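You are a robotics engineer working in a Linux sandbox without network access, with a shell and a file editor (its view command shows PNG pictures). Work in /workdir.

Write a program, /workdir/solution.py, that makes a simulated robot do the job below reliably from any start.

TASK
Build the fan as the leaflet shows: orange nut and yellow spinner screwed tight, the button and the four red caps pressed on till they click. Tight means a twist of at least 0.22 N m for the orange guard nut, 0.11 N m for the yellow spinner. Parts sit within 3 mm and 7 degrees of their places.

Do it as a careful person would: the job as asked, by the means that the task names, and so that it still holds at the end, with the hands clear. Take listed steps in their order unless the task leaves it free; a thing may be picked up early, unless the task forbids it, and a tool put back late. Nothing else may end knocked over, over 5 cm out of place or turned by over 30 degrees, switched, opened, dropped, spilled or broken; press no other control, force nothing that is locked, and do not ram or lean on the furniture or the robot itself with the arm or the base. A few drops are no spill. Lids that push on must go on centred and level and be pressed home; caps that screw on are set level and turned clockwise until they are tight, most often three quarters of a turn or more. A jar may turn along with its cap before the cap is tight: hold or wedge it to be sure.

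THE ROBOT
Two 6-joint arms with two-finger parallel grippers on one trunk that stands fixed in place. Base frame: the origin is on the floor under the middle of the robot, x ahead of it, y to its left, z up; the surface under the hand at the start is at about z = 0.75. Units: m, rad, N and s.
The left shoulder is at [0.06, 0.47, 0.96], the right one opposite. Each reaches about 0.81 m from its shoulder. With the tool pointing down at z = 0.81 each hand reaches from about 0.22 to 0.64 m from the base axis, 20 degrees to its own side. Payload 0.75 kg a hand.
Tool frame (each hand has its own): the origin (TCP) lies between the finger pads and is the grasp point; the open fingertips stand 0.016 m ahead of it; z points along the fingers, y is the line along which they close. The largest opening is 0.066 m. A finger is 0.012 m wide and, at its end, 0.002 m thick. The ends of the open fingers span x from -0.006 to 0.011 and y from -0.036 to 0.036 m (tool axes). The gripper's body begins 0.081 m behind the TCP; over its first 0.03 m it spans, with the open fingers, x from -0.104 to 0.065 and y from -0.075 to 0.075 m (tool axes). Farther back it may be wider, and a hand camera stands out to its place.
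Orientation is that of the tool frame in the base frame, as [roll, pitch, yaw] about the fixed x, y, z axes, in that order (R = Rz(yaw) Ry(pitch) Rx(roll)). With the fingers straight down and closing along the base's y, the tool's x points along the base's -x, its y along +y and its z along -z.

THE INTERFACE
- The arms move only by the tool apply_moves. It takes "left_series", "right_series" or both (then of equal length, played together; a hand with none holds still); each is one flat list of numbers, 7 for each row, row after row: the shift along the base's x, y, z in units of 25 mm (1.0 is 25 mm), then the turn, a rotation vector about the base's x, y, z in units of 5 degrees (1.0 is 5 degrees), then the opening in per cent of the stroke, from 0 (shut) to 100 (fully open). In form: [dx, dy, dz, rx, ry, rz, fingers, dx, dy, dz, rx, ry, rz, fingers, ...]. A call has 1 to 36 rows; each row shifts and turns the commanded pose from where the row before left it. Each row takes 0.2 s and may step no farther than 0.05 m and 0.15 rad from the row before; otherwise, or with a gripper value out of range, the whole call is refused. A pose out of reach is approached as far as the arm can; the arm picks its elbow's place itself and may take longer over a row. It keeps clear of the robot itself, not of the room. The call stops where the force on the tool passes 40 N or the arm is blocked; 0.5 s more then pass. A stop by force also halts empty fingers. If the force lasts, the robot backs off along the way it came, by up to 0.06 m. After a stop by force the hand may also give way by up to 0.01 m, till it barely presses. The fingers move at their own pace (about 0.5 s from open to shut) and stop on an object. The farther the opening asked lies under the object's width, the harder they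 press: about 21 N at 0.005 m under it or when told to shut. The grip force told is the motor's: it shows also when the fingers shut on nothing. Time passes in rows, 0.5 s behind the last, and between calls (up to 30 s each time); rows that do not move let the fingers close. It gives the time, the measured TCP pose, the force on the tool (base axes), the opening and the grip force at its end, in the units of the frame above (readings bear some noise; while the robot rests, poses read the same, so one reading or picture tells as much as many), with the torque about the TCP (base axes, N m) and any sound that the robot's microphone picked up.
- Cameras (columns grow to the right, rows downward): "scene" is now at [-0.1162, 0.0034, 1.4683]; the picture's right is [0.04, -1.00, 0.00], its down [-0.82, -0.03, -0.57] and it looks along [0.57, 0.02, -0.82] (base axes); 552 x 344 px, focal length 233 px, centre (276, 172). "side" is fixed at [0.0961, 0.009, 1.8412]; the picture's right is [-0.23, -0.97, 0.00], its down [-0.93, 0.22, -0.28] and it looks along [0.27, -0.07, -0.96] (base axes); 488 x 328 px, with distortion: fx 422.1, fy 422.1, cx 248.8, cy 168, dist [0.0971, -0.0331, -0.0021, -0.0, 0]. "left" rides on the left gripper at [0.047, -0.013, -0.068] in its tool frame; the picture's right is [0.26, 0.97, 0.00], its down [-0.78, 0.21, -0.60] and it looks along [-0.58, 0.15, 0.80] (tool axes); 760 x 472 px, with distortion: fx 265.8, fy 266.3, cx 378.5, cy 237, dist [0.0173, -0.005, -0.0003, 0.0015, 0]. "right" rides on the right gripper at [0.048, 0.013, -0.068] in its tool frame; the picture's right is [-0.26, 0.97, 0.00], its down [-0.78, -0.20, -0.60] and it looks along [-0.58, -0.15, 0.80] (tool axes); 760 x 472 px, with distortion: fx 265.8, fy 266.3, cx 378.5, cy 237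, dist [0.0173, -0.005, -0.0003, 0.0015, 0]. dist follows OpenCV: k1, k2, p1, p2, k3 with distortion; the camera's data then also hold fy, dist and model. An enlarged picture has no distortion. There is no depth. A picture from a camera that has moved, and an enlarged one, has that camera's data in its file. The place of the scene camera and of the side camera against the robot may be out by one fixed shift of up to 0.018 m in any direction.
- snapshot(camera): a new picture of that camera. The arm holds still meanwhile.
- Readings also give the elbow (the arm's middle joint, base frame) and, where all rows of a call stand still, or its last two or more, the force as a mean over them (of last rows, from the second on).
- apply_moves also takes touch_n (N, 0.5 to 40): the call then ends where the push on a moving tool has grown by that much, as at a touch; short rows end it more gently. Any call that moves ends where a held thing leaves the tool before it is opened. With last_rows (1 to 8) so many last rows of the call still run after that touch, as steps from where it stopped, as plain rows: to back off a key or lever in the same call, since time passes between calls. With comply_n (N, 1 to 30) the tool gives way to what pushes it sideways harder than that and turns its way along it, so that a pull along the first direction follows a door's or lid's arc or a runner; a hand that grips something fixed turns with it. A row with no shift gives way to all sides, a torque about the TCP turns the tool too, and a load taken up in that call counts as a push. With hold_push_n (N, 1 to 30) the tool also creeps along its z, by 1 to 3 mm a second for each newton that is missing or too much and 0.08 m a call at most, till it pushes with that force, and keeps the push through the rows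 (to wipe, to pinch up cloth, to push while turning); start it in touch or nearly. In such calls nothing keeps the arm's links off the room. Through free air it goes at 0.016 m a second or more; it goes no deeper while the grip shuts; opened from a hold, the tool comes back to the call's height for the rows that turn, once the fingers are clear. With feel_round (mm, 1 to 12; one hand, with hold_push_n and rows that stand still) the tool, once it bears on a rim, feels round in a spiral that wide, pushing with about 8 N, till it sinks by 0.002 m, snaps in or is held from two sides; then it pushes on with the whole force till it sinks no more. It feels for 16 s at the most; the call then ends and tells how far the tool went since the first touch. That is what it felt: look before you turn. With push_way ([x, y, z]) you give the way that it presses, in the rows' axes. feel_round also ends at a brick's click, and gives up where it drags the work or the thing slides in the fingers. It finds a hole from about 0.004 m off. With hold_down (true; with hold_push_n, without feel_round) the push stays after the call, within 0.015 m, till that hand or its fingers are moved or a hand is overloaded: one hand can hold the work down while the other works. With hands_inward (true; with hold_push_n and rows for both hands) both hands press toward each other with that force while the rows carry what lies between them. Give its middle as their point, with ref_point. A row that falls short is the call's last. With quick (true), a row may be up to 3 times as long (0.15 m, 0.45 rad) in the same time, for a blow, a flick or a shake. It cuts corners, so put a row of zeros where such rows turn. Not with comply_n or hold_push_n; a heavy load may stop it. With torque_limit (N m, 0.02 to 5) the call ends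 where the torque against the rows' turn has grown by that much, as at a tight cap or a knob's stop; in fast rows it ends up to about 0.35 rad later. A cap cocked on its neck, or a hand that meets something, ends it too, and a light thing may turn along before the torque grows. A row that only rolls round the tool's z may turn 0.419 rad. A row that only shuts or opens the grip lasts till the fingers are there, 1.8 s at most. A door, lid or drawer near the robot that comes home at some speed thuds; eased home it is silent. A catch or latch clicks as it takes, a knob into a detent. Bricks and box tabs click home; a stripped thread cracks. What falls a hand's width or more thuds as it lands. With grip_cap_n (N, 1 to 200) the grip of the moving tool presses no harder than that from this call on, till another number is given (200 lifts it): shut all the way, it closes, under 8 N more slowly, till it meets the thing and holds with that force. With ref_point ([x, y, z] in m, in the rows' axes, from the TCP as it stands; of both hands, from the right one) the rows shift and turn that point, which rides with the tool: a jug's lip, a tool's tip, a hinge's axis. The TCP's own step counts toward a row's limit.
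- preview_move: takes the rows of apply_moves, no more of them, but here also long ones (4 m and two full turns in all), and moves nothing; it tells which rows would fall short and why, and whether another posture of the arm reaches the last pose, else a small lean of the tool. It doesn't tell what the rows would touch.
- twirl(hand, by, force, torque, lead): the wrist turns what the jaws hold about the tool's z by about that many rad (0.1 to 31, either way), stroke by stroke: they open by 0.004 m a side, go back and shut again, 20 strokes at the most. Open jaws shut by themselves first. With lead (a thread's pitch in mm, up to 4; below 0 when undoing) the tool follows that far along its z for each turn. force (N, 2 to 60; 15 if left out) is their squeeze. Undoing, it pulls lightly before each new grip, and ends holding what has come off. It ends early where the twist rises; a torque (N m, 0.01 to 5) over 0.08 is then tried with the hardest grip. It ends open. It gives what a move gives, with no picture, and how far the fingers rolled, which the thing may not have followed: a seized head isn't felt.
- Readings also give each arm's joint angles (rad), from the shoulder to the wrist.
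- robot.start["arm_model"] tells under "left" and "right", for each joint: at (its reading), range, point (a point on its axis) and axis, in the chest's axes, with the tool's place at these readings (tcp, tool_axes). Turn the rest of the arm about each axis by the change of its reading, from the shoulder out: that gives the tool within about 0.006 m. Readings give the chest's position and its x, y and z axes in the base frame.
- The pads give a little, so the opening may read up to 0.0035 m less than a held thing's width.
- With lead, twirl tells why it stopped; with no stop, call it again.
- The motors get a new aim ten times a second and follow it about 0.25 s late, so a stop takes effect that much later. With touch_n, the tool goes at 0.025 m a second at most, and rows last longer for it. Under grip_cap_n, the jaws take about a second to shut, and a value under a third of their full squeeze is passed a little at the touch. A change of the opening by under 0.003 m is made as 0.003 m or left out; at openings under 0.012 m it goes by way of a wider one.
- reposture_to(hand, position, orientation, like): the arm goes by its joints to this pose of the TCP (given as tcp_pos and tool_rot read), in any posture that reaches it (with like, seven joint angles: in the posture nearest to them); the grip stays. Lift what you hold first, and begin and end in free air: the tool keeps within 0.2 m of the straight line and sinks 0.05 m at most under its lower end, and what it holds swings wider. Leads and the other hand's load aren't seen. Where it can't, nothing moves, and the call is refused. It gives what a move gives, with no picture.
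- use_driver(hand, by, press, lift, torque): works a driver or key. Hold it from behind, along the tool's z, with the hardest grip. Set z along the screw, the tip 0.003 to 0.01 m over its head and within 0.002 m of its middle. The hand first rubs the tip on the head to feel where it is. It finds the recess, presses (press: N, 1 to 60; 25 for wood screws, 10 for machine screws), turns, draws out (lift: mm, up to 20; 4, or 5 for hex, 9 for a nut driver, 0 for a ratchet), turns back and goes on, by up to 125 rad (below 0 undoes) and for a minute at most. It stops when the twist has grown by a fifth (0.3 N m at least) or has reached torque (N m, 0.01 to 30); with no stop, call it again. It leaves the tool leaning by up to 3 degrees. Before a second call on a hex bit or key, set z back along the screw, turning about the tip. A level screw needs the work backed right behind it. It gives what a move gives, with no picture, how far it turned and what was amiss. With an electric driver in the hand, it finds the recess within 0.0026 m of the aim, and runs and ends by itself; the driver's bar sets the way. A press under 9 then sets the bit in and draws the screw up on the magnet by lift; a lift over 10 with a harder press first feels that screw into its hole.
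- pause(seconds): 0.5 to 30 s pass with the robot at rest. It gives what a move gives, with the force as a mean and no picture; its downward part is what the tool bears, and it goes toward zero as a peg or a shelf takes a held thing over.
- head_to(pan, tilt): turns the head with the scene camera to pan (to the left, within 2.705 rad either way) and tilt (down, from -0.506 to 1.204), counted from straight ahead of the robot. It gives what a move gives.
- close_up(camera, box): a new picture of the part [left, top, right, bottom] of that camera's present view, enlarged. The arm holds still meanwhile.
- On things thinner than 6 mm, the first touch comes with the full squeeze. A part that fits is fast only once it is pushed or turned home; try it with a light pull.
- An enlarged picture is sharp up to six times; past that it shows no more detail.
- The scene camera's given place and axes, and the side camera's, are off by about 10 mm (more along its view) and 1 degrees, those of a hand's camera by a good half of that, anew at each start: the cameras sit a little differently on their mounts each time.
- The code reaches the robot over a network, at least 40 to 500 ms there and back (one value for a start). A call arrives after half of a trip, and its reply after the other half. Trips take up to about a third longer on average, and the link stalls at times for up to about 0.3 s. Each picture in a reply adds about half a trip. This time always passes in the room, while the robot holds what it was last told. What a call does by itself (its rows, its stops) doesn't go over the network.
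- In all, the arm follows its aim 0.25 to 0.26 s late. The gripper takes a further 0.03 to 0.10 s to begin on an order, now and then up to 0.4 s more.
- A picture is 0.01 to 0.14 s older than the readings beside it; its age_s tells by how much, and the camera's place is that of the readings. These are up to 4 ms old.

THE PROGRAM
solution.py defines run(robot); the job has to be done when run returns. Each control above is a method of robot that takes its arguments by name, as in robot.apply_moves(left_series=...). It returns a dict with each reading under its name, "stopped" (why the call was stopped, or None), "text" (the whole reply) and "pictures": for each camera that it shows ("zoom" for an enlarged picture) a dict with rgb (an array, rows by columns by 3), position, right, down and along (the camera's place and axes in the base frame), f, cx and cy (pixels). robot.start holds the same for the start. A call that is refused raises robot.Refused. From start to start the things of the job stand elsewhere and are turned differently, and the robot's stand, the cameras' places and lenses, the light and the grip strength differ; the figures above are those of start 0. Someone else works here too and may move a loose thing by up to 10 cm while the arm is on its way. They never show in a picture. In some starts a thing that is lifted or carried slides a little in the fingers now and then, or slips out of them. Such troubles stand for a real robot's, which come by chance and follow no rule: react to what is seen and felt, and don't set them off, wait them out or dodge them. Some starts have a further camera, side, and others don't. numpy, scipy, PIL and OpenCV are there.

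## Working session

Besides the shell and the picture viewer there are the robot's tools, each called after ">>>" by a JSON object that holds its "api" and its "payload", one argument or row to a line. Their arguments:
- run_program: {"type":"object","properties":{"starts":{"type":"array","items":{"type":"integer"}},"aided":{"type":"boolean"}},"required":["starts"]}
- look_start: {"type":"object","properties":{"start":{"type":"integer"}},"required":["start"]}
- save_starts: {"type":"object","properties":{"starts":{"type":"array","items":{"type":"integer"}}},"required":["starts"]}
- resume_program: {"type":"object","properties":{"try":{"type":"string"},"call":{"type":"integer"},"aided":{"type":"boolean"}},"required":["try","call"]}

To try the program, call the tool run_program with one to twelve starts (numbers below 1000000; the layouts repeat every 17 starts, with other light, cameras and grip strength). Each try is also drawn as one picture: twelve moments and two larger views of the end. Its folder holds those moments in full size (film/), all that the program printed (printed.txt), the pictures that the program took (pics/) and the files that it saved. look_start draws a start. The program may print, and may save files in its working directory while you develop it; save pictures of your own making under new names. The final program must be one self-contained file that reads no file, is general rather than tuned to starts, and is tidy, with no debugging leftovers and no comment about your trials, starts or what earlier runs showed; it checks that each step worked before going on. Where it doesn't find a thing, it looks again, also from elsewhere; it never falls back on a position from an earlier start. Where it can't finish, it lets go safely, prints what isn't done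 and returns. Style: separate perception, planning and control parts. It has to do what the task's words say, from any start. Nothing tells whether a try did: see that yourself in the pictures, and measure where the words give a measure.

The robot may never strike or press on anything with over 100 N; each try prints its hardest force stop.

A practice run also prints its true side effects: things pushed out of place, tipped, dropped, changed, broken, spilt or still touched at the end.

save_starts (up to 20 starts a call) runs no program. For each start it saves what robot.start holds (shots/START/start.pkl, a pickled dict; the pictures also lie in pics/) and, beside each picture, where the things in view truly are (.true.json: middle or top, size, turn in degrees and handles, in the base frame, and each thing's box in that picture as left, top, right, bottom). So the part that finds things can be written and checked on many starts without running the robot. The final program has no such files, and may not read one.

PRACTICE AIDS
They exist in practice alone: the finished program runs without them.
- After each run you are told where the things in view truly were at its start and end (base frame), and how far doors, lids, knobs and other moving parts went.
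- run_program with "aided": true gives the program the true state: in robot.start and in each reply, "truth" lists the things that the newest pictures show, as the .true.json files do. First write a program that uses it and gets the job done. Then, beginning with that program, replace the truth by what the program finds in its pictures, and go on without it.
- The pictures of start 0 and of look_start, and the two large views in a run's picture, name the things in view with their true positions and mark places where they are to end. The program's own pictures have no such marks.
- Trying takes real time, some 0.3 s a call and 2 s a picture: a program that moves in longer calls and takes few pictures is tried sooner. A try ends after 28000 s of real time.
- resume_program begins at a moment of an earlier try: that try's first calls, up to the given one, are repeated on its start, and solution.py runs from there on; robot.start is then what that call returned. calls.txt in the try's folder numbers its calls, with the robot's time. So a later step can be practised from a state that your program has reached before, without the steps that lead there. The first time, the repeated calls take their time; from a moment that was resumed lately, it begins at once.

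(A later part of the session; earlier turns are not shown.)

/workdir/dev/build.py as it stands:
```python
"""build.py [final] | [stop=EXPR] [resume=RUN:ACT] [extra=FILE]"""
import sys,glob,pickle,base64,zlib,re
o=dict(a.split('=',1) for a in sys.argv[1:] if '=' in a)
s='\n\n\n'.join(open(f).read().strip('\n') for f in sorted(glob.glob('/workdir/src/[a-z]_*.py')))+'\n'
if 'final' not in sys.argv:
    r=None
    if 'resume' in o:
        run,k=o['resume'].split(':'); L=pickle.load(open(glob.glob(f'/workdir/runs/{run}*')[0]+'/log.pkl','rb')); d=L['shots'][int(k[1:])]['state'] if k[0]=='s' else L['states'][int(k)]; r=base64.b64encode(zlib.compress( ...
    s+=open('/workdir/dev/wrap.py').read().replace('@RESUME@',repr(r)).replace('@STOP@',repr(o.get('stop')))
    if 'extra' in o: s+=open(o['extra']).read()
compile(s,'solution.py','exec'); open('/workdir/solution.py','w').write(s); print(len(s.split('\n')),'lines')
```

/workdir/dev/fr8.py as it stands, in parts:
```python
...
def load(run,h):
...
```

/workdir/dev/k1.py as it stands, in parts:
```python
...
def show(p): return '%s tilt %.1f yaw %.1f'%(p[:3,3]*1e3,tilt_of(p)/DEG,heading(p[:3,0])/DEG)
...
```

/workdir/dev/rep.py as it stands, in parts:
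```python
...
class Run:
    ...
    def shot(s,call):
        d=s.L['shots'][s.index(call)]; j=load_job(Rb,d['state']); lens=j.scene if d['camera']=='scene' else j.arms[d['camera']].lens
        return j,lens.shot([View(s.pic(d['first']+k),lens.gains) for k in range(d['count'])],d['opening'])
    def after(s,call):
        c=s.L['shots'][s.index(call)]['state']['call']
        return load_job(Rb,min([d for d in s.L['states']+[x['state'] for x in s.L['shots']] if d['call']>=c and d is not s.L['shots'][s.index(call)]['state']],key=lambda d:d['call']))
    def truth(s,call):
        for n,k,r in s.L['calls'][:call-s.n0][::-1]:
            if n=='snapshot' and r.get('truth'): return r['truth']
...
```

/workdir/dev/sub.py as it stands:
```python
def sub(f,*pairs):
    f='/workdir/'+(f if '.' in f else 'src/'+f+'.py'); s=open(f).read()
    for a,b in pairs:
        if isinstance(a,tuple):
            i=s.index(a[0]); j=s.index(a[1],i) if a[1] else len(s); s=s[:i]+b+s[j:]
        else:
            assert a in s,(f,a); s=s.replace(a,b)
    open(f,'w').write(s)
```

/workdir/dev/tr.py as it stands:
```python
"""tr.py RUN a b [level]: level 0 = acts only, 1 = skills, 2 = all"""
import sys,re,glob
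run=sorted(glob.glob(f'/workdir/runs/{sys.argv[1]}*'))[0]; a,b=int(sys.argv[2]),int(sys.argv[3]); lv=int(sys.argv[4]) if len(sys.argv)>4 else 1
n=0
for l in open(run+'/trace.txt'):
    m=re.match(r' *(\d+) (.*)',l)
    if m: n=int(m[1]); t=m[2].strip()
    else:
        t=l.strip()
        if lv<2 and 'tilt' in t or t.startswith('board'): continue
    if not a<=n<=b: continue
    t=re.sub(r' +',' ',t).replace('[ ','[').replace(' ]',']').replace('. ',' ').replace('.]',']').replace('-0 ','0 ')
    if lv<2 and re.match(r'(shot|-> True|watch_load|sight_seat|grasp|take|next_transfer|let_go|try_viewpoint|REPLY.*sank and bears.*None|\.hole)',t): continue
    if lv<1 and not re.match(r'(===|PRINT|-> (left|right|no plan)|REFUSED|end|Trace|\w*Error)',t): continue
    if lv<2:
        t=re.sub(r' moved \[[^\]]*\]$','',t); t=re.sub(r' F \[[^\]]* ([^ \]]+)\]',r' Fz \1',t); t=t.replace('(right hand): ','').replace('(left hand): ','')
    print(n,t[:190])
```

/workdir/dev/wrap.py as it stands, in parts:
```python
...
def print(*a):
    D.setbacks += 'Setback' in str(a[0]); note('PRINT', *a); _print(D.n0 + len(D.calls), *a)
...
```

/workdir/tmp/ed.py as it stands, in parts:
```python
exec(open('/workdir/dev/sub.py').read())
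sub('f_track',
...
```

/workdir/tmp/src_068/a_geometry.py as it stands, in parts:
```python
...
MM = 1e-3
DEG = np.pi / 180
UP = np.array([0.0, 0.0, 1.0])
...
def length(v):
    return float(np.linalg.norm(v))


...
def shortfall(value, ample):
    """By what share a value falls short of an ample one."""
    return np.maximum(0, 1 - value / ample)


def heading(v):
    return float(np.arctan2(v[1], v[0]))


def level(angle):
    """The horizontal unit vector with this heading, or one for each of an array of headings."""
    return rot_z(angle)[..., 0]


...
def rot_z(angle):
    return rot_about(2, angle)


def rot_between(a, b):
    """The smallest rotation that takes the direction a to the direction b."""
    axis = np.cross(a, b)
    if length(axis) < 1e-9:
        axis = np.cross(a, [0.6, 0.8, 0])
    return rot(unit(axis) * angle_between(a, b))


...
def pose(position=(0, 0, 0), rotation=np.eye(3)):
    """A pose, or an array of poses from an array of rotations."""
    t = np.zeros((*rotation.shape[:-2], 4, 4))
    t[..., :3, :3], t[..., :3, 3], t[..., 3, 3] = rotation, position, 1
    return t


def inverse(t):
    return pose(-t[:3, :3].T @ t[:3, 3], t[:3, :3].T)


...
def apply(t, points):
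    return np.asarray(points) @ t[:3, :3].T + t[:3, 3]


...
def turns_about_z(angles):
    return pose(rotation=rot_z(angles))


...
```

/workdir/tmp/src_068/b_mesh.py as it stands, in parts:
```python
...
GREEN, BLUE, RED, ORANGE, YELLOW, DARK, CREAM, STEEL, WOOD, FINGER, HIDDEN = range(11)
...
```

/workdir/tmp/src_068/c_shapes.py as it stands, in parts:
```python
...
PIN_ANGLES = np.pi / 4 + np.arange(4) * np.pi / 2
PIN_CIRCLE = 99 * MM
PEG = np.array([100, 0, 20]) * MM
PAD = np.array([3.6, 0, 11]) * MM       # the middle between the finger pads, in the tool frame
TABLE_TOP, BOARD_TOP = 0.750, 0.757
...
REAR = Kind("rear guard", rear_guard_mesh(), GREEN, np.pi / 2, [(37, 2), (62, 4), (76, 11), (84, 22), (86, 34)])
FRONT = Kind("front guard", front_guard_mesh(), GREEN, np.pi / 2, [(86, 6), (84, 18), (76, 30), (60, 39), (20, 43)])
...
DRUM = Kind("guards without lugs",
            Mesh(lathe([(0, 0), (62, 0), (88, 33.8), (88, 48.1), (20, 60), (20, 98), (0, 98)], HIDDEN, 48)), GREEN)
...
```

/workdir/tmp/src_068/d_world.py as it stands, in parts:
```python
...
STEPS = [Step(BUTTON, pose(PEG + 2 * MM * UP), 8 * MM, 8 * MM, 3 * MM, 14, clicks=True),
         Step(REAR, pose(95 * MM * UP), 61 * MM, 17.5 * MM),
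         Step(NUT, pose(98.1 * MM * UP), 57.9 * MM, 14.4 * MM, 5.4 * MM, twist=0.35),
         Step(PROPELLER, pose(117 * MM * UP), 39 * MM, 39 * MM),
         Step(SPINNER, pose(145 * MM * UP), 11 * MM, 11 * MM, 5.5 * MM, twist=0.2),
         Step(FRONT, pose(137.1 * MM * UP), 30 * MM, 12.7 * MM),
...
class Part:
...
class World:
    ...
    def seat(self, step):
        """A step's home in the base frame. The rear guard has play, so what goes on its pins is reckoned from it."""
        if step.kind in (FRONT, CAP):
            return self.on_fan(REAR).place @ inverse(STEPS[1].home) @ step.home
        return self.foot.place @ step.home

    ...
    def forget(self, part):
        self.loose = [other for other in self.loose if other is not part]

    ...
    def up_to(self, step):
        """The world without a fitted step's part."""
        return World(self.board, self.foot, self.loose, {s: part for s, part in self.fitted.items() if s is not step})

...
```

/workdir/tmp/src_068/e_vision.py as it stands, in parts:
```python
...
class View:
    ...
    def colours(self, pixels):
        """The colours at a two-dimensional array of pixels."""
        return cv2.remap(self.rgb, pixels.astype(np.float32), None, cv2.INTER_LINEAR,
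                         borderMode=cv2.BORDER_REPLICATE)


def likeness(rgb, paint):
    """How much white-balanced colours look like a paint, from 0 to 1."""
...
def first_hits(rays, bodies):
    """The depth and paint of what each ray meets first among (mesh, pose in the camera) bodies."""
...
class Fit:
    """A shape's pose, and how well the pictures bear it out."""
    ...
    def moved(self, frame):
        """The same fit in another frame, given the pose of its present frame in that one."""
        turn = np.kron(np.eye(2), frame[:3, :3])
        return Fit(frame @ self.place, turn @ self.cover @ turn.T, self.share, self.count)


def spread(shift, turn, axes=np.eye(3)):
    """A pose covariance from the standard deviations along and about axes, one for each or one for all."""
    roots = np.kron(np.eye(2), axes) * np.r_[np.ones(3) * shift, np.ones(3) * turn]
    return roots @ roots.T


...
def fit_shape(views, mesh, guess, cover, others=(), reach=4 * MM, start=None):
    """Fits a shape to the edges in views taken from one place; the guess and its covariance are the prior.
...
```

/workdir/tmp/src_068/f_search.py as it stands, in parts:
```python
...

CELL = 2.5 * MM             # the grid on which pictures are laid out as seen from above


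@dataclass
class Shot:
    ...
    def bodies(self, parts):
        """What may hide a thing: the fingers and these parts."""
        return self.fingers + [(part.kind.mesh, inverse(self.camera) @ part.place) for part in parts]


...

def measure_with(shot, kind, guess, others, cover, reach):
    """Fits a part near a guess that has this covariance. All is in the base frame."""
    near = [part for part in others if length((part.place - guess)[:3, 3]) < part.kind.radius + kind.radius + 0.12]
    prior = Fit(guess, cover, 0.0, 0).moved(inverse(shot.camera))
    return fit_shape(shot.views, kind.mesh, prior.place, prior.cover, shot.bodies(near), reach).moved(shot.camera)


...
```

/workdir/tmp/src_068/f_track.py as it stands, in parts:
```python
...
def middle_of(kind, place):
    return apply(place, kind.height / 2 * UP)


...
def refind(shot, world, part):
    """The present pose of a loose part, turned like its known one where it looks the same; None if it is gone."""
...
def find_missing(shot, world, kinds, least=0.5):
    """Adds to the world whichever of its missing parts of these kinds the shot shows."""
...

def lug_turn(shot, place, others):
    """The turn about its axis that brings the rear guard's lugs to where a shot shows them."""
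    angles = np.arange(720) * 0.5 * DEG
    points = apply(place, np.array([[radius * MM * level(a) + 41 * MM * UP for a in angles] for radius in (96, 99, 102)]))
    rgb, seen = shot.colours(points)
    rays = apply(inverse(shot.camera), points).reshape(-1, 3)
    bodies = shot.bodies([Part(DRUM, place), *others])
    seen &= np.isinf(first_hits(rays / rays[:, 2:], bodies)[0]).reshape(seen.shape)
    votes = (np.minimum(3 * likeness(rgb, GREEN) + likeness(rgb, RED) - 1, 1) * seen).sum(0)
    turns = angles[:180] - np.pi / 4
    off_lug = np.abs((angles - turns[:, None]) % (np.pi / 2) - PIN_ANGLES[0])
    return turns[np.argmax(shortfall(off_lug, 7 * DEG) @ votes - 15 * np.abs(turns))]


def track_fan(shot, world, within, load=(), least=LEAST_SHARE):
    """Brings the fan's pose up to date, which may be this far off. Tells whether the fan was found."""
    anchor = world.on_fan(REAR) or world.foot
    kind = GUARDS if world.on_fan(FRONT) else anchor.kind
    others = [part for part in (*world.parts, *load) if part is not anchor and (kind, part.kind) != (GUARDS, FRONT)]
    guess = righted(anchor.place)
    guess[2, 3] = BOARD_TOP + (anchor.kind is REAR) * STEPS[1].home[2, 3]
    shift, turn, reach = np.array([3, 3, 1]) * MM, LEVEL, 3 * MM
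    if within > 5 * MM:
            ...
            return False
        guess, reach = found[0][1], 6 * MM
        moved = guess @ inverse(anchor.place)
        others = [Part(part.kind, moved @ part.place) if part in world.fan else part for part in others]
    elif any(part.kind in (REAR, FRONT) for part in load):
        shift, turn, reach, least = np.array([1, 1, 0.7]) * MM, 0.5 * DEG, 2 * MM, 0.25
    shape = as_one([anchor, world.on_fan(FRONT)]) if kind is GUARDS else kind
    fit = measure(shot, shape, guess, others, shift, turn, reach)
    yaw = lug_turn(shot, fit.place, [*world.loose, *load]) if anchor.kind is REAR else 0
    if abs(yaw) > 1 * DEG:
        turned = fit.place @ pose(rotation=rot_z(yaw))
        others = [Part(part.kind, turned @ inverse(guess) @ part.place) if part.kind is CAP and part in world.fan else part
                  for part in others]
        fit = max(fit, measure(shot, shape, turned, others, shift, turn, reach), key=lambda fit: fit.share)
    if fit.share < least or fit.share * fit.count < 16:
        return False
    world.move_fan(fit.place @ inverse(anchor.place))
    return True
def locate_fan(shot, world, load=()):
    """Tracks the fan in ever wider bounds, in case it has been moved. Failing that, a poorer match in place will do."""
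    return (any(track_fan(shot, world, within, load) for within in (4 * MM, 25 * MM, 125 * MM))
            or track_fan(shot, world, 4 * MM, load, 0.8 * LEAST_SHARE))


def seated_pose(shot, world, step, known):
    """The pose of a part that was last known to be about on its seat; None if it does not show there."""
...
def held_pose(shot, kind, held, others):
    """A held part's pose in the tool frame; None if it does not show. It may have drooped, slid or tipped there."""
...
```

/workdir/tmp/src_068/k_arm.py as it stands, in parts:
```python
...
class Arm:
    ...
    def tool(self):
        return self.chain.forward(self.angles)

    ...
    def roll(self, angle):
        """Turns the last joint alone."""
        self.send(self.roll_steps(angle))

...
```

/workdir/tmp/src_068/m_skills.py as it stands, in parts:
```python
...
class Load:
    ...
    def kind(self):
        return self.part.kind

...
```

```bash
cd /workdir && cat > tmp/e.py <<'E'
exec(open('/workdir/dev/sub.py').read())
sub('f_track',(('def lug_turn(','def track_fan('),''),
    ("    yaw = lug_turn(shot, fit.place, [*world.loose, *load]) if anchor.kind is REAR else 0\n",
     "    yaw = rear_turn(shot, fit.place, [*world.loose, *load]) if anchor.kind is REAR else 0\n"))
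sub('f_search',("CELL = 2.5 * MM             # the grid on which pictures are laid out as seen from above\n",
"""CELL = 2.5 * MM             # the grid on which pictures are laid out as seen from above
ALL_ROUND = np.arange(720) * 0.5 * DEG
"""),
(('def measure_with(',None),'''def rings_on(place, radii, heights):
    """Points all round a part's axis, a row for each radius and height in millimetres."""
    return apply(place, (np.reshape(radii, (-1, 1, 1)) * level(ALL_ROUND) + np.reshape(heights, (-1, 1, 1)) * UP) * MM)


def lug_votes(shot, place, radii, turns, others):
    """How much green a shot shows at the lugs of the guards, for each of these turns about their axis."""
    points = rings_on(place, radii, 41)
    rgb, seen = shot.colours(points)
    rays = apply(inverse(shot.camera), points).reshape(-1, 3)
    seen &= np.isinf(first_hits(rays / rays[:, 2:], shot.bodies([Part(DRUM, place), *others]))[0]).reshape(seen.shape)
    votes = (np.minimum(3 * likeness(rgb, GREEN) + likeness(rgb, RED) - 1, 1) * seen).sum(0)
    return shortfall(np.abs((ALL_ROUND - turns[:, None]) % (np.pi / 2) - PIN_ANGLES[0]), 7 * DEG) @ votes


def rear_turn(shot, place, others):
    """The turn about its axis that brings the rear guard's lugs to where a shot shows them."""
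    turns = ALL_ROUND[:180] - np.pi / 4
    return turns[np.argmax(lug_votes(shot, place, (96, 99, 102), turns, others) - 15 * np.abs(turns))]


def front_turn(shot, place, others):
    """The turn about its axis that brings the front guard's wires and lugs to where a shot shows them.

    The wires tell the turn finely, but only up to the step from one wire to the next; the lugs settle the rest.
    """
    radii = np.array([32, 38, 44, 50])
    rgb, seen = shot.colours(rings_on(place, radii, 43.5 - radii / 8))
    light, gap = np.log(rgb.min(-1) + 10), len(ALL_ROUND) // WIRES // 2
    seen &= np.roll(seen, gap + 3, 1) & np.roll(seen, -gap - 3, 1)
    gaps = np.clip((np.roll(light, gap, 1) + np.roll(light, -gap, 1)) / 2 - light, -0.3, 0.3)
    wave = np.mean(gaps * seen * np.exp(1j * WIRES * ALL_ROUND))
    if abs(wave) < 0.02:
        return None
    turns = (np.angle(wave) + 2 * np.pi * np.arange(-WIRES // 8, WIRES // 8)) / WIRES
    votes = lug_votes(shot, place @ pose(-38 * MM * UP), LUGR, turns, [part for part in others if part.kind is REAR])
    DBG[:] = abs(wave), turns, votes
    return turns[np.argmax(votes - 100 * np.abs(turns))]

LUGR = (94, 104, 105); DBG = []

def measure_with(shot, kind, guess, others, cover, reach):
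    """Fits a part near a guess that has this covariance. All is in the base frame."""
    near = [part for part in others if length((part.place - guess)[:3, 3]) < part.kind.radius + kind.radius + 0.12]
    prior = Fit(guess, cover, 0.0, 0).moved(inverse(shot.camera))
    fit = fit_shape(shot.views, kind.mesh, prior.place, prior.cover, shot.bodies(near), reach).moved(shot.camera)
    if kind is FRONT:       # its outline says little about its turn
        unturned = pose(fit.place[:3, 3], rot_between(guess[:3, 2], fit.place[:3, 2]) @ guess[:3, :3])
        turn = front_turn(shot, unturned, near)
        fit.place = fit.place if turn is None else unturned @ turns_about_z(turn)
    return fit


def measure(shot, kind, guess, others, shift, turn, reach=4 * MM, axes=np.eye(3)):
    """Fits a part near a guess that is good to a shift and a turn in these axes."""
    return measure_with(shot, kind, guess, others, spread(shift, turn, axes), reach)
'''))
sub('c_shapes',("PIN_CIRCLE = 99 * MM\n","PIN_CIRCLE = 99 * MM\nWIRES = 32                              # the front guard's radial wires; there is a gap at each lug\n"))
E
python tmp/e.py && cat > dev/wires1.py <<'E'
exec(open('/workdir/dev/rep.py').read())
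rows=[]; W=lambda a:(a+45)%90-45
for name in sys.argv[2:]:
    r=Run(name)
    for d in r.L['shots']:
        call=d['state']['call']; st=d['stack']; s=d['state']
        if not s['world']: continue
        held=s['load'] and s['load']['kind']=='front guard'
        fitted=[i for i,p in s['world']['fitted']]
        on=5 in fitted
        if d['camera']=='scene' and 'survey' not in st: continue
        if not (held or d['camera']=='scene' or (on and 'error_on_seat' in st and max(fitted)==5) or ('grasp' in st and 4 in fitted and not on)): continue
        t=[t for t in r.truth(call) or [] if t['name']=='front guard']
        if not t: continue
        t=t[0]; j,shot=r.shot(call)
        try: w=r.after(call)
        except ValueError: continue
        if held: place=shot.tool@(w.load or j.load).held; mode='held'
        else:
            ps=[p for p in w.world.parts if p.kind is FRONT] or [p for p in j.world.parts if p.kind is FRONT]
            if not ps: continue
            place=ps[0].place; mode='seat' if place[2,3]>.85 else 'board'
        if length(middle_of(FRONT,place)-t['centre'])>.008: continue
        old=W(heading(place[:3,0])/DEG-t['yaw'])
        place=place@pose(rotation=rot_z(-old*DEG))
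        others=[p for p in j.world.parts if p.kind is REAR]; DBG[:]=[]
        a=front_turn(shot,place,others)
        if a is None: print(name,call,d['camera'],mode,'none'); continue
        amp,turns,votes=DBG
        per={R:lug_votes(shot,place@pose(-38*MM*UP),(R,),turns,others) for R in (93,94,95,96,99,102,103,104,105,106)}
        rows.append(dict(name=name,call=call,cam=d['camera'],mode=mode,old=old,amp=amp,turns=turns,per=per,a=a))
pickle.dump(rows,open(sys.argv[1],'wb'))
E
(python dev/wires1.py tmp/w1.pkl $(ls runs | grep -E "^06[03]_") & python dev/wires1.py tmp/w2.pkl $(ls runs | grep -E "^06[58]_"); wait)
cat > dev/wires3.py <<'E'
import pickle,numpy as np
rows=pickle.load(open('/workdir/tmp/w1.pkl','rb'))+pickle.load(open('/workdir/tmp/w2.pkl','rb'))
for key in (('scene','board'),('hand','board'),('hand','held'),('hand','seat'),('scene','seat')):
    R=[r for r in rows if (('scene' if r['cam']=='scene' else 'hand'),r['mode'])==key]
    e=np.array([np.degrees(r['turns'][4]) for r in R]); o=np.array([r['old'] for r in R])
    print(key,len(R),'amp min %.3f'%min(r['amp'] for r in R),'wire err rms %.2f max %.1f'%(e.std(),abs(e).max()),'old rms %.2f max %.1f'%(o.std(),abs(o).max()))
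    for radii in ((94,104,105),(94,99,104),(93,94,104,105),(94,95,103,104),(103,104,105),(94,103,104)):
        m=[]
        for r in R:
            v=sum(r['per'][k] for k in radii)*3/len(radii); m.append(v[4]-np.delete(v,4).max())
        print('   ',radii,np.round(np.sort(m)[:10]).astype(int),'median %.0f'%np.median(m))
E
python dev/wires3.py
```

```text
065_start38 758 left board none
065_start38 803 left board none
060_start18 1152 left board none
060_start19 736 right board none
060_start21 720 left board none
063_start33 659 right board none
('scene', 'board') 78 amp min 0.103 wire err rms 0.49 max 1.2 old rms 0.50 max 1.1
    (94, 104, 105) [117 117 118 118 118 119 138 148 160 161] median 234
    (94, 99, 104) [112 112 113 113 113 114 133 154 156 159] median 201
    (93, 94, 104, 105) [ 98  98  99  99 100 100 114 139 149 149] median 214
    (94, 95, 103, 104) [121 121 121 122 122 122 135 148 148 149] median 212
    (103, 104, 105) [132 133 133 133 134 135 145 165 172 175] median 268
    (94, 103, 104) [124 124 125 125 125 126 144 156 158 158] median 230
('hand', 'board') 74 amp min 0.022 wire err rms 1.78 max 5.3 old rms 0.49 max 1.1
    (94, 104, 105) [-13  -1   1   2   5   5  13  16  20  21] median 87
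    (94, 99, 104) [-22   7  11  12  12  13  14  16  19  23] median 82
    (93, 94, 104, 105) [-16  -1   1   2   4   4  12  12  16  17] median 82
    (94, 95, 103, 104) [-27   6  11  13  14  14  23  24  25  30] median 90
    (103, 104, 105) [-18 -15 -10  -9  -6  -3  -2  -1   0   9] median 90
    (94, 103, 104) [-17  -3   2   4   5   7  16  17  20  23] median 90
('hand', 'held') 154 amp min 0.035 wire err rms 0.56 max 1.8 old rms 2.14 max 9.2
    (94, 104, 105) [-21 -17 -17  -4  -3  -2  -1  -1  -1  -1] median 27
    (94, 99, 104) [-14  -8  -8  -4  -2  -2  -2  -1  -1   0] median 20
    (93, 94, 104, 105) [-16 -12 -12  -4  -3  -3  -1  -1  -1  -1] median 26
    (94, 95, 103, 104) [-17 -14 -14  -3  -1   0   0   0   0   1] median 32
    (103, 104, 105) [-32 -26 -26 -10  -9  -9  -6  -5  -2  -1] median 28
    (94, 103, 104) [-22 -19 -18  -3  -2  -2  -1   0   0   0] median 30
('hand', 'seat') 59 amp min 0.130 wire err rms 0.60 max 1.3 old rms 3.43 max 10.4
    (94, 104, 105) [ 8 25 30 43 43 47 47 48 51 53] median 73
    (94, 99, 104) [17 29 34 37 38 40 42 44 47 47] median 65
    (93, 94, 104, 105) [ 8 22 29 33 35 35 35 35 40 40] median 62
    (94, 95, 103, 104) [17 27 28 31 34 36 37 38 38 40] median 74
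    (103, 104, 105) [ 8 15 44 46 54 54 56 57 58 59] median 82
    (94, 103, 104) [ 9 26 36 36 41 45 48 48 50 51] median 75
('scene', 'seat') 11 amp min 0.032 wire err rms 0.56 max 1.6 old rms 4.47 max 10.4
    (94, 104, 105) [115 116 123 132 139 143 147 153 157 166] median 143
    (94, 99, 104) [ 95 104 108 108 111 114 116 119 120 129] median 114
    (93, 94, 104, 105) [ 91  97 109 111 116 119 124 132 140 145] median 119
    (94, 95, 103, 104) [106 108 112 113 127 129 132 135 135 142] median 129
    (103, 104, 105) [141 157 160 162 166 173 176 182 205 206] median 173
    (94, 103, 104) [109 114 119 121 122 137 138 148 152 153] median 137
```

```bash
cd /workdir && sed -i 's/^LUGR = (94, 104, 105)/LUGR = (94, 95, 103, 104)/; s/votes - 100 \* np.abs(turns)/votes - 130 * np.abs(turns)/' src/f_search.py && cat > dev/wires4.py <<'E'
exec(open('/workdir/dev/rep.py').read())
rows=[]; W=lambda a:(a+45)%90-45; rng=np.random.default_rng(0)
for name in sys.argv[2:]:
    r=Run(name)
    for d in r.L['shots']:
        call=d['state']['call']; st=d['stack']; s=d['state']
        if not s['world']: continue
        held=s['load'] and s['load']['kind']=='front guard'
        fitted=[i for i,p in s['world']['fitted']]
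        on=5 in fitted
        if d['camera']=='scene' and 'survey' not in st: continue
        if not (held or d['camera']=='scene' or (on and 'error_on_seat' in st and max(fitted)==5) or ('grasp' in st and 4 in fitted and not on)): continue
        t=[t for t in r.truth(call) or [] if t['name']=='front guard']
        if not t: continue
        t=t[0]; j,shot=r.shot(call); w=j.world
        def turned(place,err): return place@turns_about_z((err-W(heading(place[:3,0])/DEG-t['yaw']))*DEG)
        DBG[:]=[]
        if held:
            if d['camera']=='scene': continue
            mode='held'; e=rng.uniform(-3,3); h=held_pose(shot,FRONT,inverse(shot.tool)@turned(shot.tool@j.load.held,e),w.parts); place=None if h is None else shot.tool@h
        elif on:
            if d['camera']=='scene': continue
            mode='seat'; step=STEPS[5]; part=w.fitted[step]; below=w.up_to(step); e=0
            if not locate_fan(shot,below,[part]): continue
            place=seated_pose(shot,below,step,part.place); e=W(heading(below.seat(step)[:3,0])/DEG-t['yaw'])
        else:
            ps=[p for p in w.loose if p.kind is FRONT]
            if not ps or length(middle_of(FRONT,ps[0].place)-t['centre'])>.02: continue
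            if d['camera']=='scene':
                mode='scene'; w.forget(ps[0]); find_missing(shot,w,[FRONT]); ps=[p for p in w.loose if p.kind is FRONT]; place=ps[0].place if ps else None; e=0
            else:
                mode='board'; e=rng.uniform(-3,3); ps[0].place=turned(ps[0].place,e); place=refind(shot,w,ps[0])
        err=None if place is None else W(heading(place[:3,0])/DEG-t['yaw'])
        if err is None or abs(err)>2: print(name,call,mode,'guess %.1f'%e,err,t['centre'],DBG and (round(DBG[0],3),np.round(DBG[1][4]/DEG,1),np.round(DBG[2])),flush=True)
        rows.append((mode,err))
for m in ('scene','board','held','seat'):
    e=np.array([x for k,x in rows if k==m and x is not None]); print(m,len(e),'rms %.2f'%e.std(),'max %.1f'%abs(e).max())
E
(python dev/wires4.py x $(ls runs | grep -E "^06[03]_") > tmp/w1.txt & python dev/wires4.py x $(ls runs | grep -E "^06[58]_") > tmp/w2.txt; wait); cat tmp/w1.txt tmp/w2.txt
```

```text
060_start12 668 board guess 0.8 None [0.548, -0.225, 0.784] []
060_start18 901 board guess -0.9 None [0.601, -0.236, 0.783] (np.float64(0.064), np.float64(0.2), array([-59., -84., -84., -78.,  38., -27., -63., -56.]))
060_start18 1021 board guess -0.7 -2.487665540639 [0.602, -0.236, 0.783] (np.float64(0.06), np.float64(1.5), array([-57., -84., -84., -76.,  12., -66., -65., -56.]))
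060_start18 1069 board guess -1.6 -3.4169959674239294 [0.602, -0.236, 0.783] (np.float64(0.063), np.float64(2.2), array([-56., -83., -84., -76., -16., -64., -71., -56.]))
060_start18 1152 board guess 2.0 None [0.602, -0.236, 0.783] (np.float64(0.035), np.float64(-3.4), array([-83., -84., -84., -60.,  46., -47., -56., -56.]))
060_start23 552 board guess 1.4 None [0.473, -0.449, 0.785] []
063_start29 563 board guess 1.3 2.3094815496048327 [0.548, -0.225, 0.784] []
scene 41 rms 0.55 max 1.2
board 58 rms 0.81 max 3.4
held 78 rms 0.54 max 1.3
seat 23 rms 0.60 max 1.3
065_start30 766 scene guess 0.0 None [0.362, -0.027, 0.928] []
065_start40 538 board guess -0.7 None [0.473, -0.449, 0.785] []
065_start46 609 board guess -2.6 -2.2147832473193603 [0.548, -0.225, 0.784] []
065_start46 676 board guess -0.3 -2.0131474932938005 [0.548, -0.225, 0.784] (np.float64(0.023), np.float64(-0.3), array([-68., -56., -78., -54.,  24., -81., -79., -84.]))
065_start46 771 board guess -0.6 None [0.548, -0.225, 0.784] []
065_start46 794 board guess -1.8 None [0.548, -0.225, 0.784] []
065_start46 816 board guess -2.5 None [0.548, -0.225, 0.784] []
065_start46 839 board guess 0.5 None [0.548, -0.225, 0.784] []
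065_start46 863 board guess -1.2 2.4642244379508824 [0.548, -0.225, 0.784] []
065_start46 909 board guess -1.8 2.577411813047 [0.548, -0.225, 0.784] (np.float64(0.028), np.float64(4.6), array([-56., -32., -56., -64.,  21., -82., -81., -56.]))
065_start46 931 board guess 2.7 2.127104588733573 [0.548, -0.225, 0.784] []
068_start47 725 scene guess 0.0 None [0.333, -0.041, 0.922] []
068_start48 586 held guess 2.6 11.890779210682638 [0.356, 0.096, 0.947] (np.float64(0.076), np.float64(-2.0), array([-83., -78., -30., -28., -18.,   0., -30., -82.]))
068_start54 612 scene guess 0.0 None [0.398, -0.053, 0.922] []
068_start54 654 scene guess 0.0 None [0.397, -0.044, 0.922] []
068_start54 694 scene guess 0.0 None [0.393, -0.052, 0.922] []
scene 50 rms 0.50 max 1.1
board 51 rms 0.98 max 2.6
held 89 rms 1.37 max 11.9
seat 32 rms 0.59 max 1.2
```

```bash
cd /workdir && cat > dev/wires3.py <<'E'
import pickle,numpy as np
rows=pickle.load(open('/workdir/tmp/w1.pkl','rb'))+pickle.load(open('/workdir/tmp/w2.pkl','rb'))
for key in (('scene','board'),('hand','board'),('hand','held'),('hand','seat'),('scene','seat')):
    R=[r for r in rows if (('scene' if r['cam']=='scene' else 'hand'),r['mode'])==key and r['amp']>.05]
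    V=np.array([sum(r['per'][k] for k in (94,95,103,104)) for r in R])
    print(key,len(R),'true',np.round(np.sort(V[:,4])[:10]).astype(int),'wrong',np.round(np.sort(np.delete(V,4,1).max(1))[-10:]).astype(int))
E
python dev/wires3.py
```

```text
('scene', 'board') 78 true [70 72 72 72 72 72 72 79 80 84] wrong [-111 -111 -109  -91  -91  -90  -90  -90  -89  -81]
('hand', 'board') 57 true [-11  -3  -1  -1   8  11  14  15  23  23] wrong [-30 -30 -22 -21 -20 -20 -16 -12  -8  -8]
('hand', 'held') 152 true [-23 -19 -19 -18 -14 -13 -13 -13 -13 -11] wrong [0 0 0 0 0 0 0 1 1 4]
('hand', 'seat') 59 true [-25 -20 -10  -8  -7  -6  -6  -5  -4  -1] wrong [-33 -33 -21 -20 -18 -17 -17 -14 -11  -8]
('scene', 'seat') 10 true [ -3   4  11  13  14 119 119 128 162 163] wrong [-172 -159 -146 -136 -131 -112  -57  -53  -27  -17]
```

```bash
cd /workdir && sed -i 's/votes - 130 \* np.abs(turns)/np.maximum(votes, votes \/ 4) - 100 * np.abs(turns)/' src/f_search.py && sed -i 's/if err is None or abs(err)>2:/if err is None or abs(err)>2 or abs(e)>3:/' dev/wires4.py && (python dev/wires4.py x 068_start47 068_start48 065_start30 > tmp/w1.txt & python dev/wires4.py x 068_start54 > tmp/w2.txt; wait); cat tmp/w1.txt tmp/w2.txt
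```

```text
068_start47 718 seat guess -9.7 0.8071882281887497 [0.333, -0.041, 0.922] (np.float64(0.163), np.float64(-5.0), array([-141., -140., -140., -129.,  -11.,   46.,  -75., -123.]))
068_start47 720 seat guess -9.9 0.8526784514854739 [0.333, -0.041, 0.922] (np.float64(0.159), np.float64(-4.8), array([-224., -210., -164., -119.,  -21.,   95., -220., -224.]))
068_start47 725 scene guess 0.0 None [0.333, -0.041, 0.922] []
065_start30 759 seat guess -7.4 0.4582552178663377 [0.362, -0.027, 0.928] (np.float64(0.167), np.float64(3.8), array([-143., -153., -154.,  -82.,   22., -105., -145., -144.]))
065_start30 761 seat guess -7.4 0.438605071737868 [0.362, -0.027, 0.928] (np.float64(0.151), np.float64(-1.1), array([-176., -135., -139., -102.,  -45.,  125., -220., -212.]))
065_start30 766 scene guess 0.0 None [0.362, -0.027, 0.928] []
scene 3 rms 0.08 max 1.1
board 7 rms 0.32 max 1.0
held 20 rms 0.27 max 1.0
seat 7 rms 0.30 max 0.9
068_start54 605 seat guess -10.9 -0.12320741387151202 [0.398, -0.053, 0.922] (np.float64(0.164), np.float64(-4.1), array([-153., -151., -152., -136.,  -30.,   46.,  -73., -140.]))
068_start54 607 seat guess -11.1 -0.81651465938927 [0.398, -0.053, 0.922] (np.float64(0.138), np.float64(-4.4), array([-218., -169., -162.,  -92.,  -34.,  136., -220., -224.]))
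068_start54 612 scene guess 0.0 None [0.398, -0.053, 0.922] []
068_start54 647 seat guess -8.2 0.32145989788301677 [0.397, -0.044, 0.922] (np.float64(0.169), np.float64(-1.5), array([-141., -102.,  -97.,  -97.,  -18.,  121., -150., -154.]))
068_start54 649 seat guess -8.2 0.38407529155759335 [0.397, -0.044, 0.922] (np.float64(0.143), np.float64(-0.5), array([-224., -224., -186., -168.,  -32.,   77., -144., -219.]))
068_start54 654 scene guess 0.0 None [0.397, -0.044, 0.922] []
068_start54 687 seat guess -9.0 -0.11133606609590174 [0.393, -0.052, 0.922] (np.float64(0.168), np.float64(-4.4), array([-154., -154., -154., -138.,  -20.,   49.,  -94., -140.]))
068_start54 689 seat guess -8.8 -0.11691157115853912 [0.393, -0.052, 0.922] (np.float64(0.14), np.float64(-4.2), array([-220., -170., -167., -115.,  -14.,  124., -221., -224.]))
068_start54 694 scene guess 0.0 None [0.393, -0.052, 0.922] []
scene 1 rms 0.00 max 0.5
board 4 rms 0.43 max 0.6
held 12 rms 0.36 max 0.7
seat 7 rms 0.36 max 0.8
```

```bash
cd /workdir && cat > tmp/e.py <<'E'
exec(open('/workdir/dev/sub.py').read())
sub('f_search',(('def front_turn(','def measure_with('),'''def front_turn(shot, place, others):
    """The turn about its axis that brings the front guard to where a shot shows it; None if its wires do not show.

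    The wires tell the turn finely, but only up to the step from one wire to the next. The lugs settle the rest.
    """
    radii = np.array([32, 38, 44, 50])
    rgb, seen = shot.colours(rings_on(place, radii, 43.5 - radii / 8))
    light, gap = np.log(rgb.min(-1) + 10), len(ALL_ROUND) // WIRES // 2
    seen &= np.roll(seen, gap + 3, 1) & np.roll(seen, -gap - 3, 1)
    darker = np.clip((np.roll(light, gap, 1) + np.roll(light, -gap, 1)) / 2 - light, -0.3, 0.3)
    wave = np.mean(darker * seen * np.exp(1j * WIRES * ALL_ROUND))
    if abs(wave) < 0.03:
        return None
    turns = (np.angle(wave) + 2 * np.pi * np.arange(-WIRES // 8, WIRES // 8)) / WIRES
    rear = [part for part in others if part.kind is REAR]
    votes = lug_votes(shot, place @ pose(-38 * MM * UP), (94, 95, 103, 104), turns, rear)
    return turns[np.argmax(np.maximum(votes, votes / 4) - 100 * np.abs(turns))]


'''))
E
python tmp/e.py && python dev/build.py 'stop=D.setbacks>=8 or len(D.states)>60' && grep -E "PRINT|REPLY" runs/068_start49/trace.txt | cut -c1-200 | head -20; python dev/tr.py 068_start49 544 564 1 | cut -c1-200; python dev/tr.py 068_start51 430 446 1 | cut -c1-200;  python dev/tr.py 068_start57 336 356 1 | cut -c1-200
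```

```text
3132 lines
  95     REPLY  2 (right hand): it sank and bears again, or is held from two sides;  snap
 556   REPLY  3 (right hand): the held thing left the tool;  None
 556 PRINT Setback: the right arm stopped: stopped in row 3 (right hand): the held thing left the tool; the commanded pose is now the measured one.
 627     REPLY  2 (right hand): it sank and bears again, or is held from two sides;  snap
 662     REPLY  2 (right hand): it sank and bears again, or is held from two sides;  snap
 708     REPLY  2 (left hand): it sank and bears again, or is held from two sides;  snap
 748     REPLY  2 (right hand): it sank and bears again, or is held from two sides;  snap
 755 PRINT The fan is built.
544  0.72/296 front guard [534.6 -255.8 757.9] tilt 0.2 yaw 13.6 err [4.7 2.3 0.9] tilt 0 yaw 14.0
544  0.72/296 front guard [534.6 -255.8 757.9] tilt 0.2 yaw 13.6 err [4.7 2.3 0.9] tilt 0 yaw 14.0
553 creep left -2.9 miss [1.6 1.6 2.9] turn [0.4 -0.3 0.1] Fz 1.7
554 shut 38.6
556 REPLY 3 the held thing left the tool; None
556 PRINT Setback: the right arm stopped: stopped in row 3 the held thing left the tool; the commanded pose is now the measured one.
556 recover
556 === act 16 cpu 120 wall 1045
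556 survey
562  0.95/41 cap [336.6 -344.8 757.2] tilt 0.1 yaw -0.0 err [0.6 4.2 7.2] tilt 0
562  1.00/40 cap [381.2 -279.8 757.2] tilt 0.3 yaw -0.0 err [5.2 1.2 0.2] tilt 0
562  1.00/70 cap [381.8 -195.3 757.2] tilt 0.3 yaw -0.0 err [4.9 1.6 0.2] tilt 0
562  1.00/65 cap [509.6 198.9 757.8] tilt 0.1 yaw -30.7 err [2.6 1.9 0.8] tilt 0
562  0.80/708 rear guard [368.1 -66.2 852.6] tilt 1.1 yaw 170.4 err [3.6 2 1] tilt 1 yaw 170.0
562  0.59/427 front guard [535.2 -261.3 758.7] tilt 0.2 yaw 10.6 err [4.2 1.7 1.7] tilt 0 yaw 10.0
562  0.06/51 rear guard [536.3 -262.1 758.2] tilt 6.2 yaw 9.0 err [169.5 -193.4 -93.6] tilt 1 yaw 170.0
562 ->
562 -> right front guard [535.2 -261.3 758.7] tilt 0.2 yaw 10.6 err [4.2 1.7 1.7] tilt 0 yaw 10.0 tilt 0 cost 0.7 step 5
564  0.72/294 front guard [535.7 -261 757.9] tilt 0.3 yaw 10.6 err [4.7 2.1 0.9] tilt 0 yaw 10.0
564  0.72/294 front guard [535.7 -261 757.9] tilt 0.3 yaw 10.6 err [4.7 2.1 0.9] tilt 0 yaw 10.0
431  0.98/572 rear guard [368 -25.3 849.6] tilt 1.3 yaw 158.5 err [1.5 4.9 -2.1] tilt 1 yaw -112.0
431  0.92/566 nut [368.3 -25.1 851.9] tilt 2.8 yaw 157.5 err [1.2 4.2 -3.1] tilt 1
431 -> -0.0008
431 === act 15 cpu 146 wall 1047
431 plan_station
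431 -> [369.9 -26.2 754.6] (8s)
431 -> left propeller [369 169.2 757] tilt 0.2 yaw -1.0 err [-1 4.1 -0] tilt 0 tilt 15 cost 0.3 step 3 (8s)
434  0.87/294 propeller [369.3 169.7 756.8] tilt 0.2 yaw -1.0 err [-0.7 4.7 -0.2] tilt 0
434  0.86/293 propeller [369.3 169.7 756.8] tilt 0.3 yaw -1.0 err [-0.7 4.7 -0.2] tilt 0
440 creep left -0.2 miss [0.2 0 0.2] turn [-0.4 -0.1 -0.2] Fz 3.7
441 shut 0.0
441 PRINT Setback: the fingers shut to 0 mm on the propeller.
441 recover
445 === act 16 cpu 154 wall 1068
445 survey
338  0.93/315 propeller [368.9 112.7 757.2] tilt 0.2 yaw -2.7 err [-1.2 -2.3 0.2] tilt 0
344 creep left -0.1 miss [-0.2 0.3 0] turn [-0.4 0 0.1] Fz 3.4
345 shut 30.3
347 REPLY 1 the held thing left the tool; None
347 PRINT Setback: the left arm stopped: stopped in row 1 the held thing left the tool; the commanded pose is now the measured one.
347 recover
347 === act 13 cpu 114 wall 892
347 survey
353  0.53/313 front guard [465 -452 756.2] tilt 4.3 yaw 13.5 err [-8.1 -5.1 -0.9] tilt 4 yaw -76.0
353  0.91/64 cap [295.3 -231.5 758.3] tilt 0.7 yaw 16.2 err [-6.7 -1.6 1.3] tilt 0
353  1.00/68 cap [417.3 -309.5 757.4] tilt 0.5 yaw -0.0 err [-6.8 -3.6 0.4] tilt 0
353  0.93/39 cap [297.4 -436 757.2] tilt 0.3 yaw -0.0 err [-8.6 -2 0.2] tilt 0
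353  0.98/41 cap [305.3 -478.2 750.4] tilt 0.1 yaw -0.0 err [-9.7 -2.2 0.4] tilt 0
353  0.98/92 spinner [501.7 -287.6 756.9] tilt 0.4 yaw -29.4 err [-5.4 -4.6 -0.6] tilt 0
353  0.92/826 rear guard [349.1 -71.8 852] tilt 0.3 yaw 141.4 err [-4.1 -2.8 -0.6] tilt 0 yaw -128.0
353  0.95/648 propeller [370.7 112.8 756.9] tilt 0.1 yaw 84.2 err [-1.3 -2.2 -0.1] tilt 0
353 ->
353 -> left propeller [370.7 112.8 756.9] tilt 0.1 yaw 84.2 err [-1.3 -2.2 -0.1] tilt 0 tilt 22 cost 0.9 step 3
355  0.96/327 propeller [370.5 113.2 757.1] tilt 0.3 yaw 84.1 err [-1.5 -1.8 0.1] tilt 0
```

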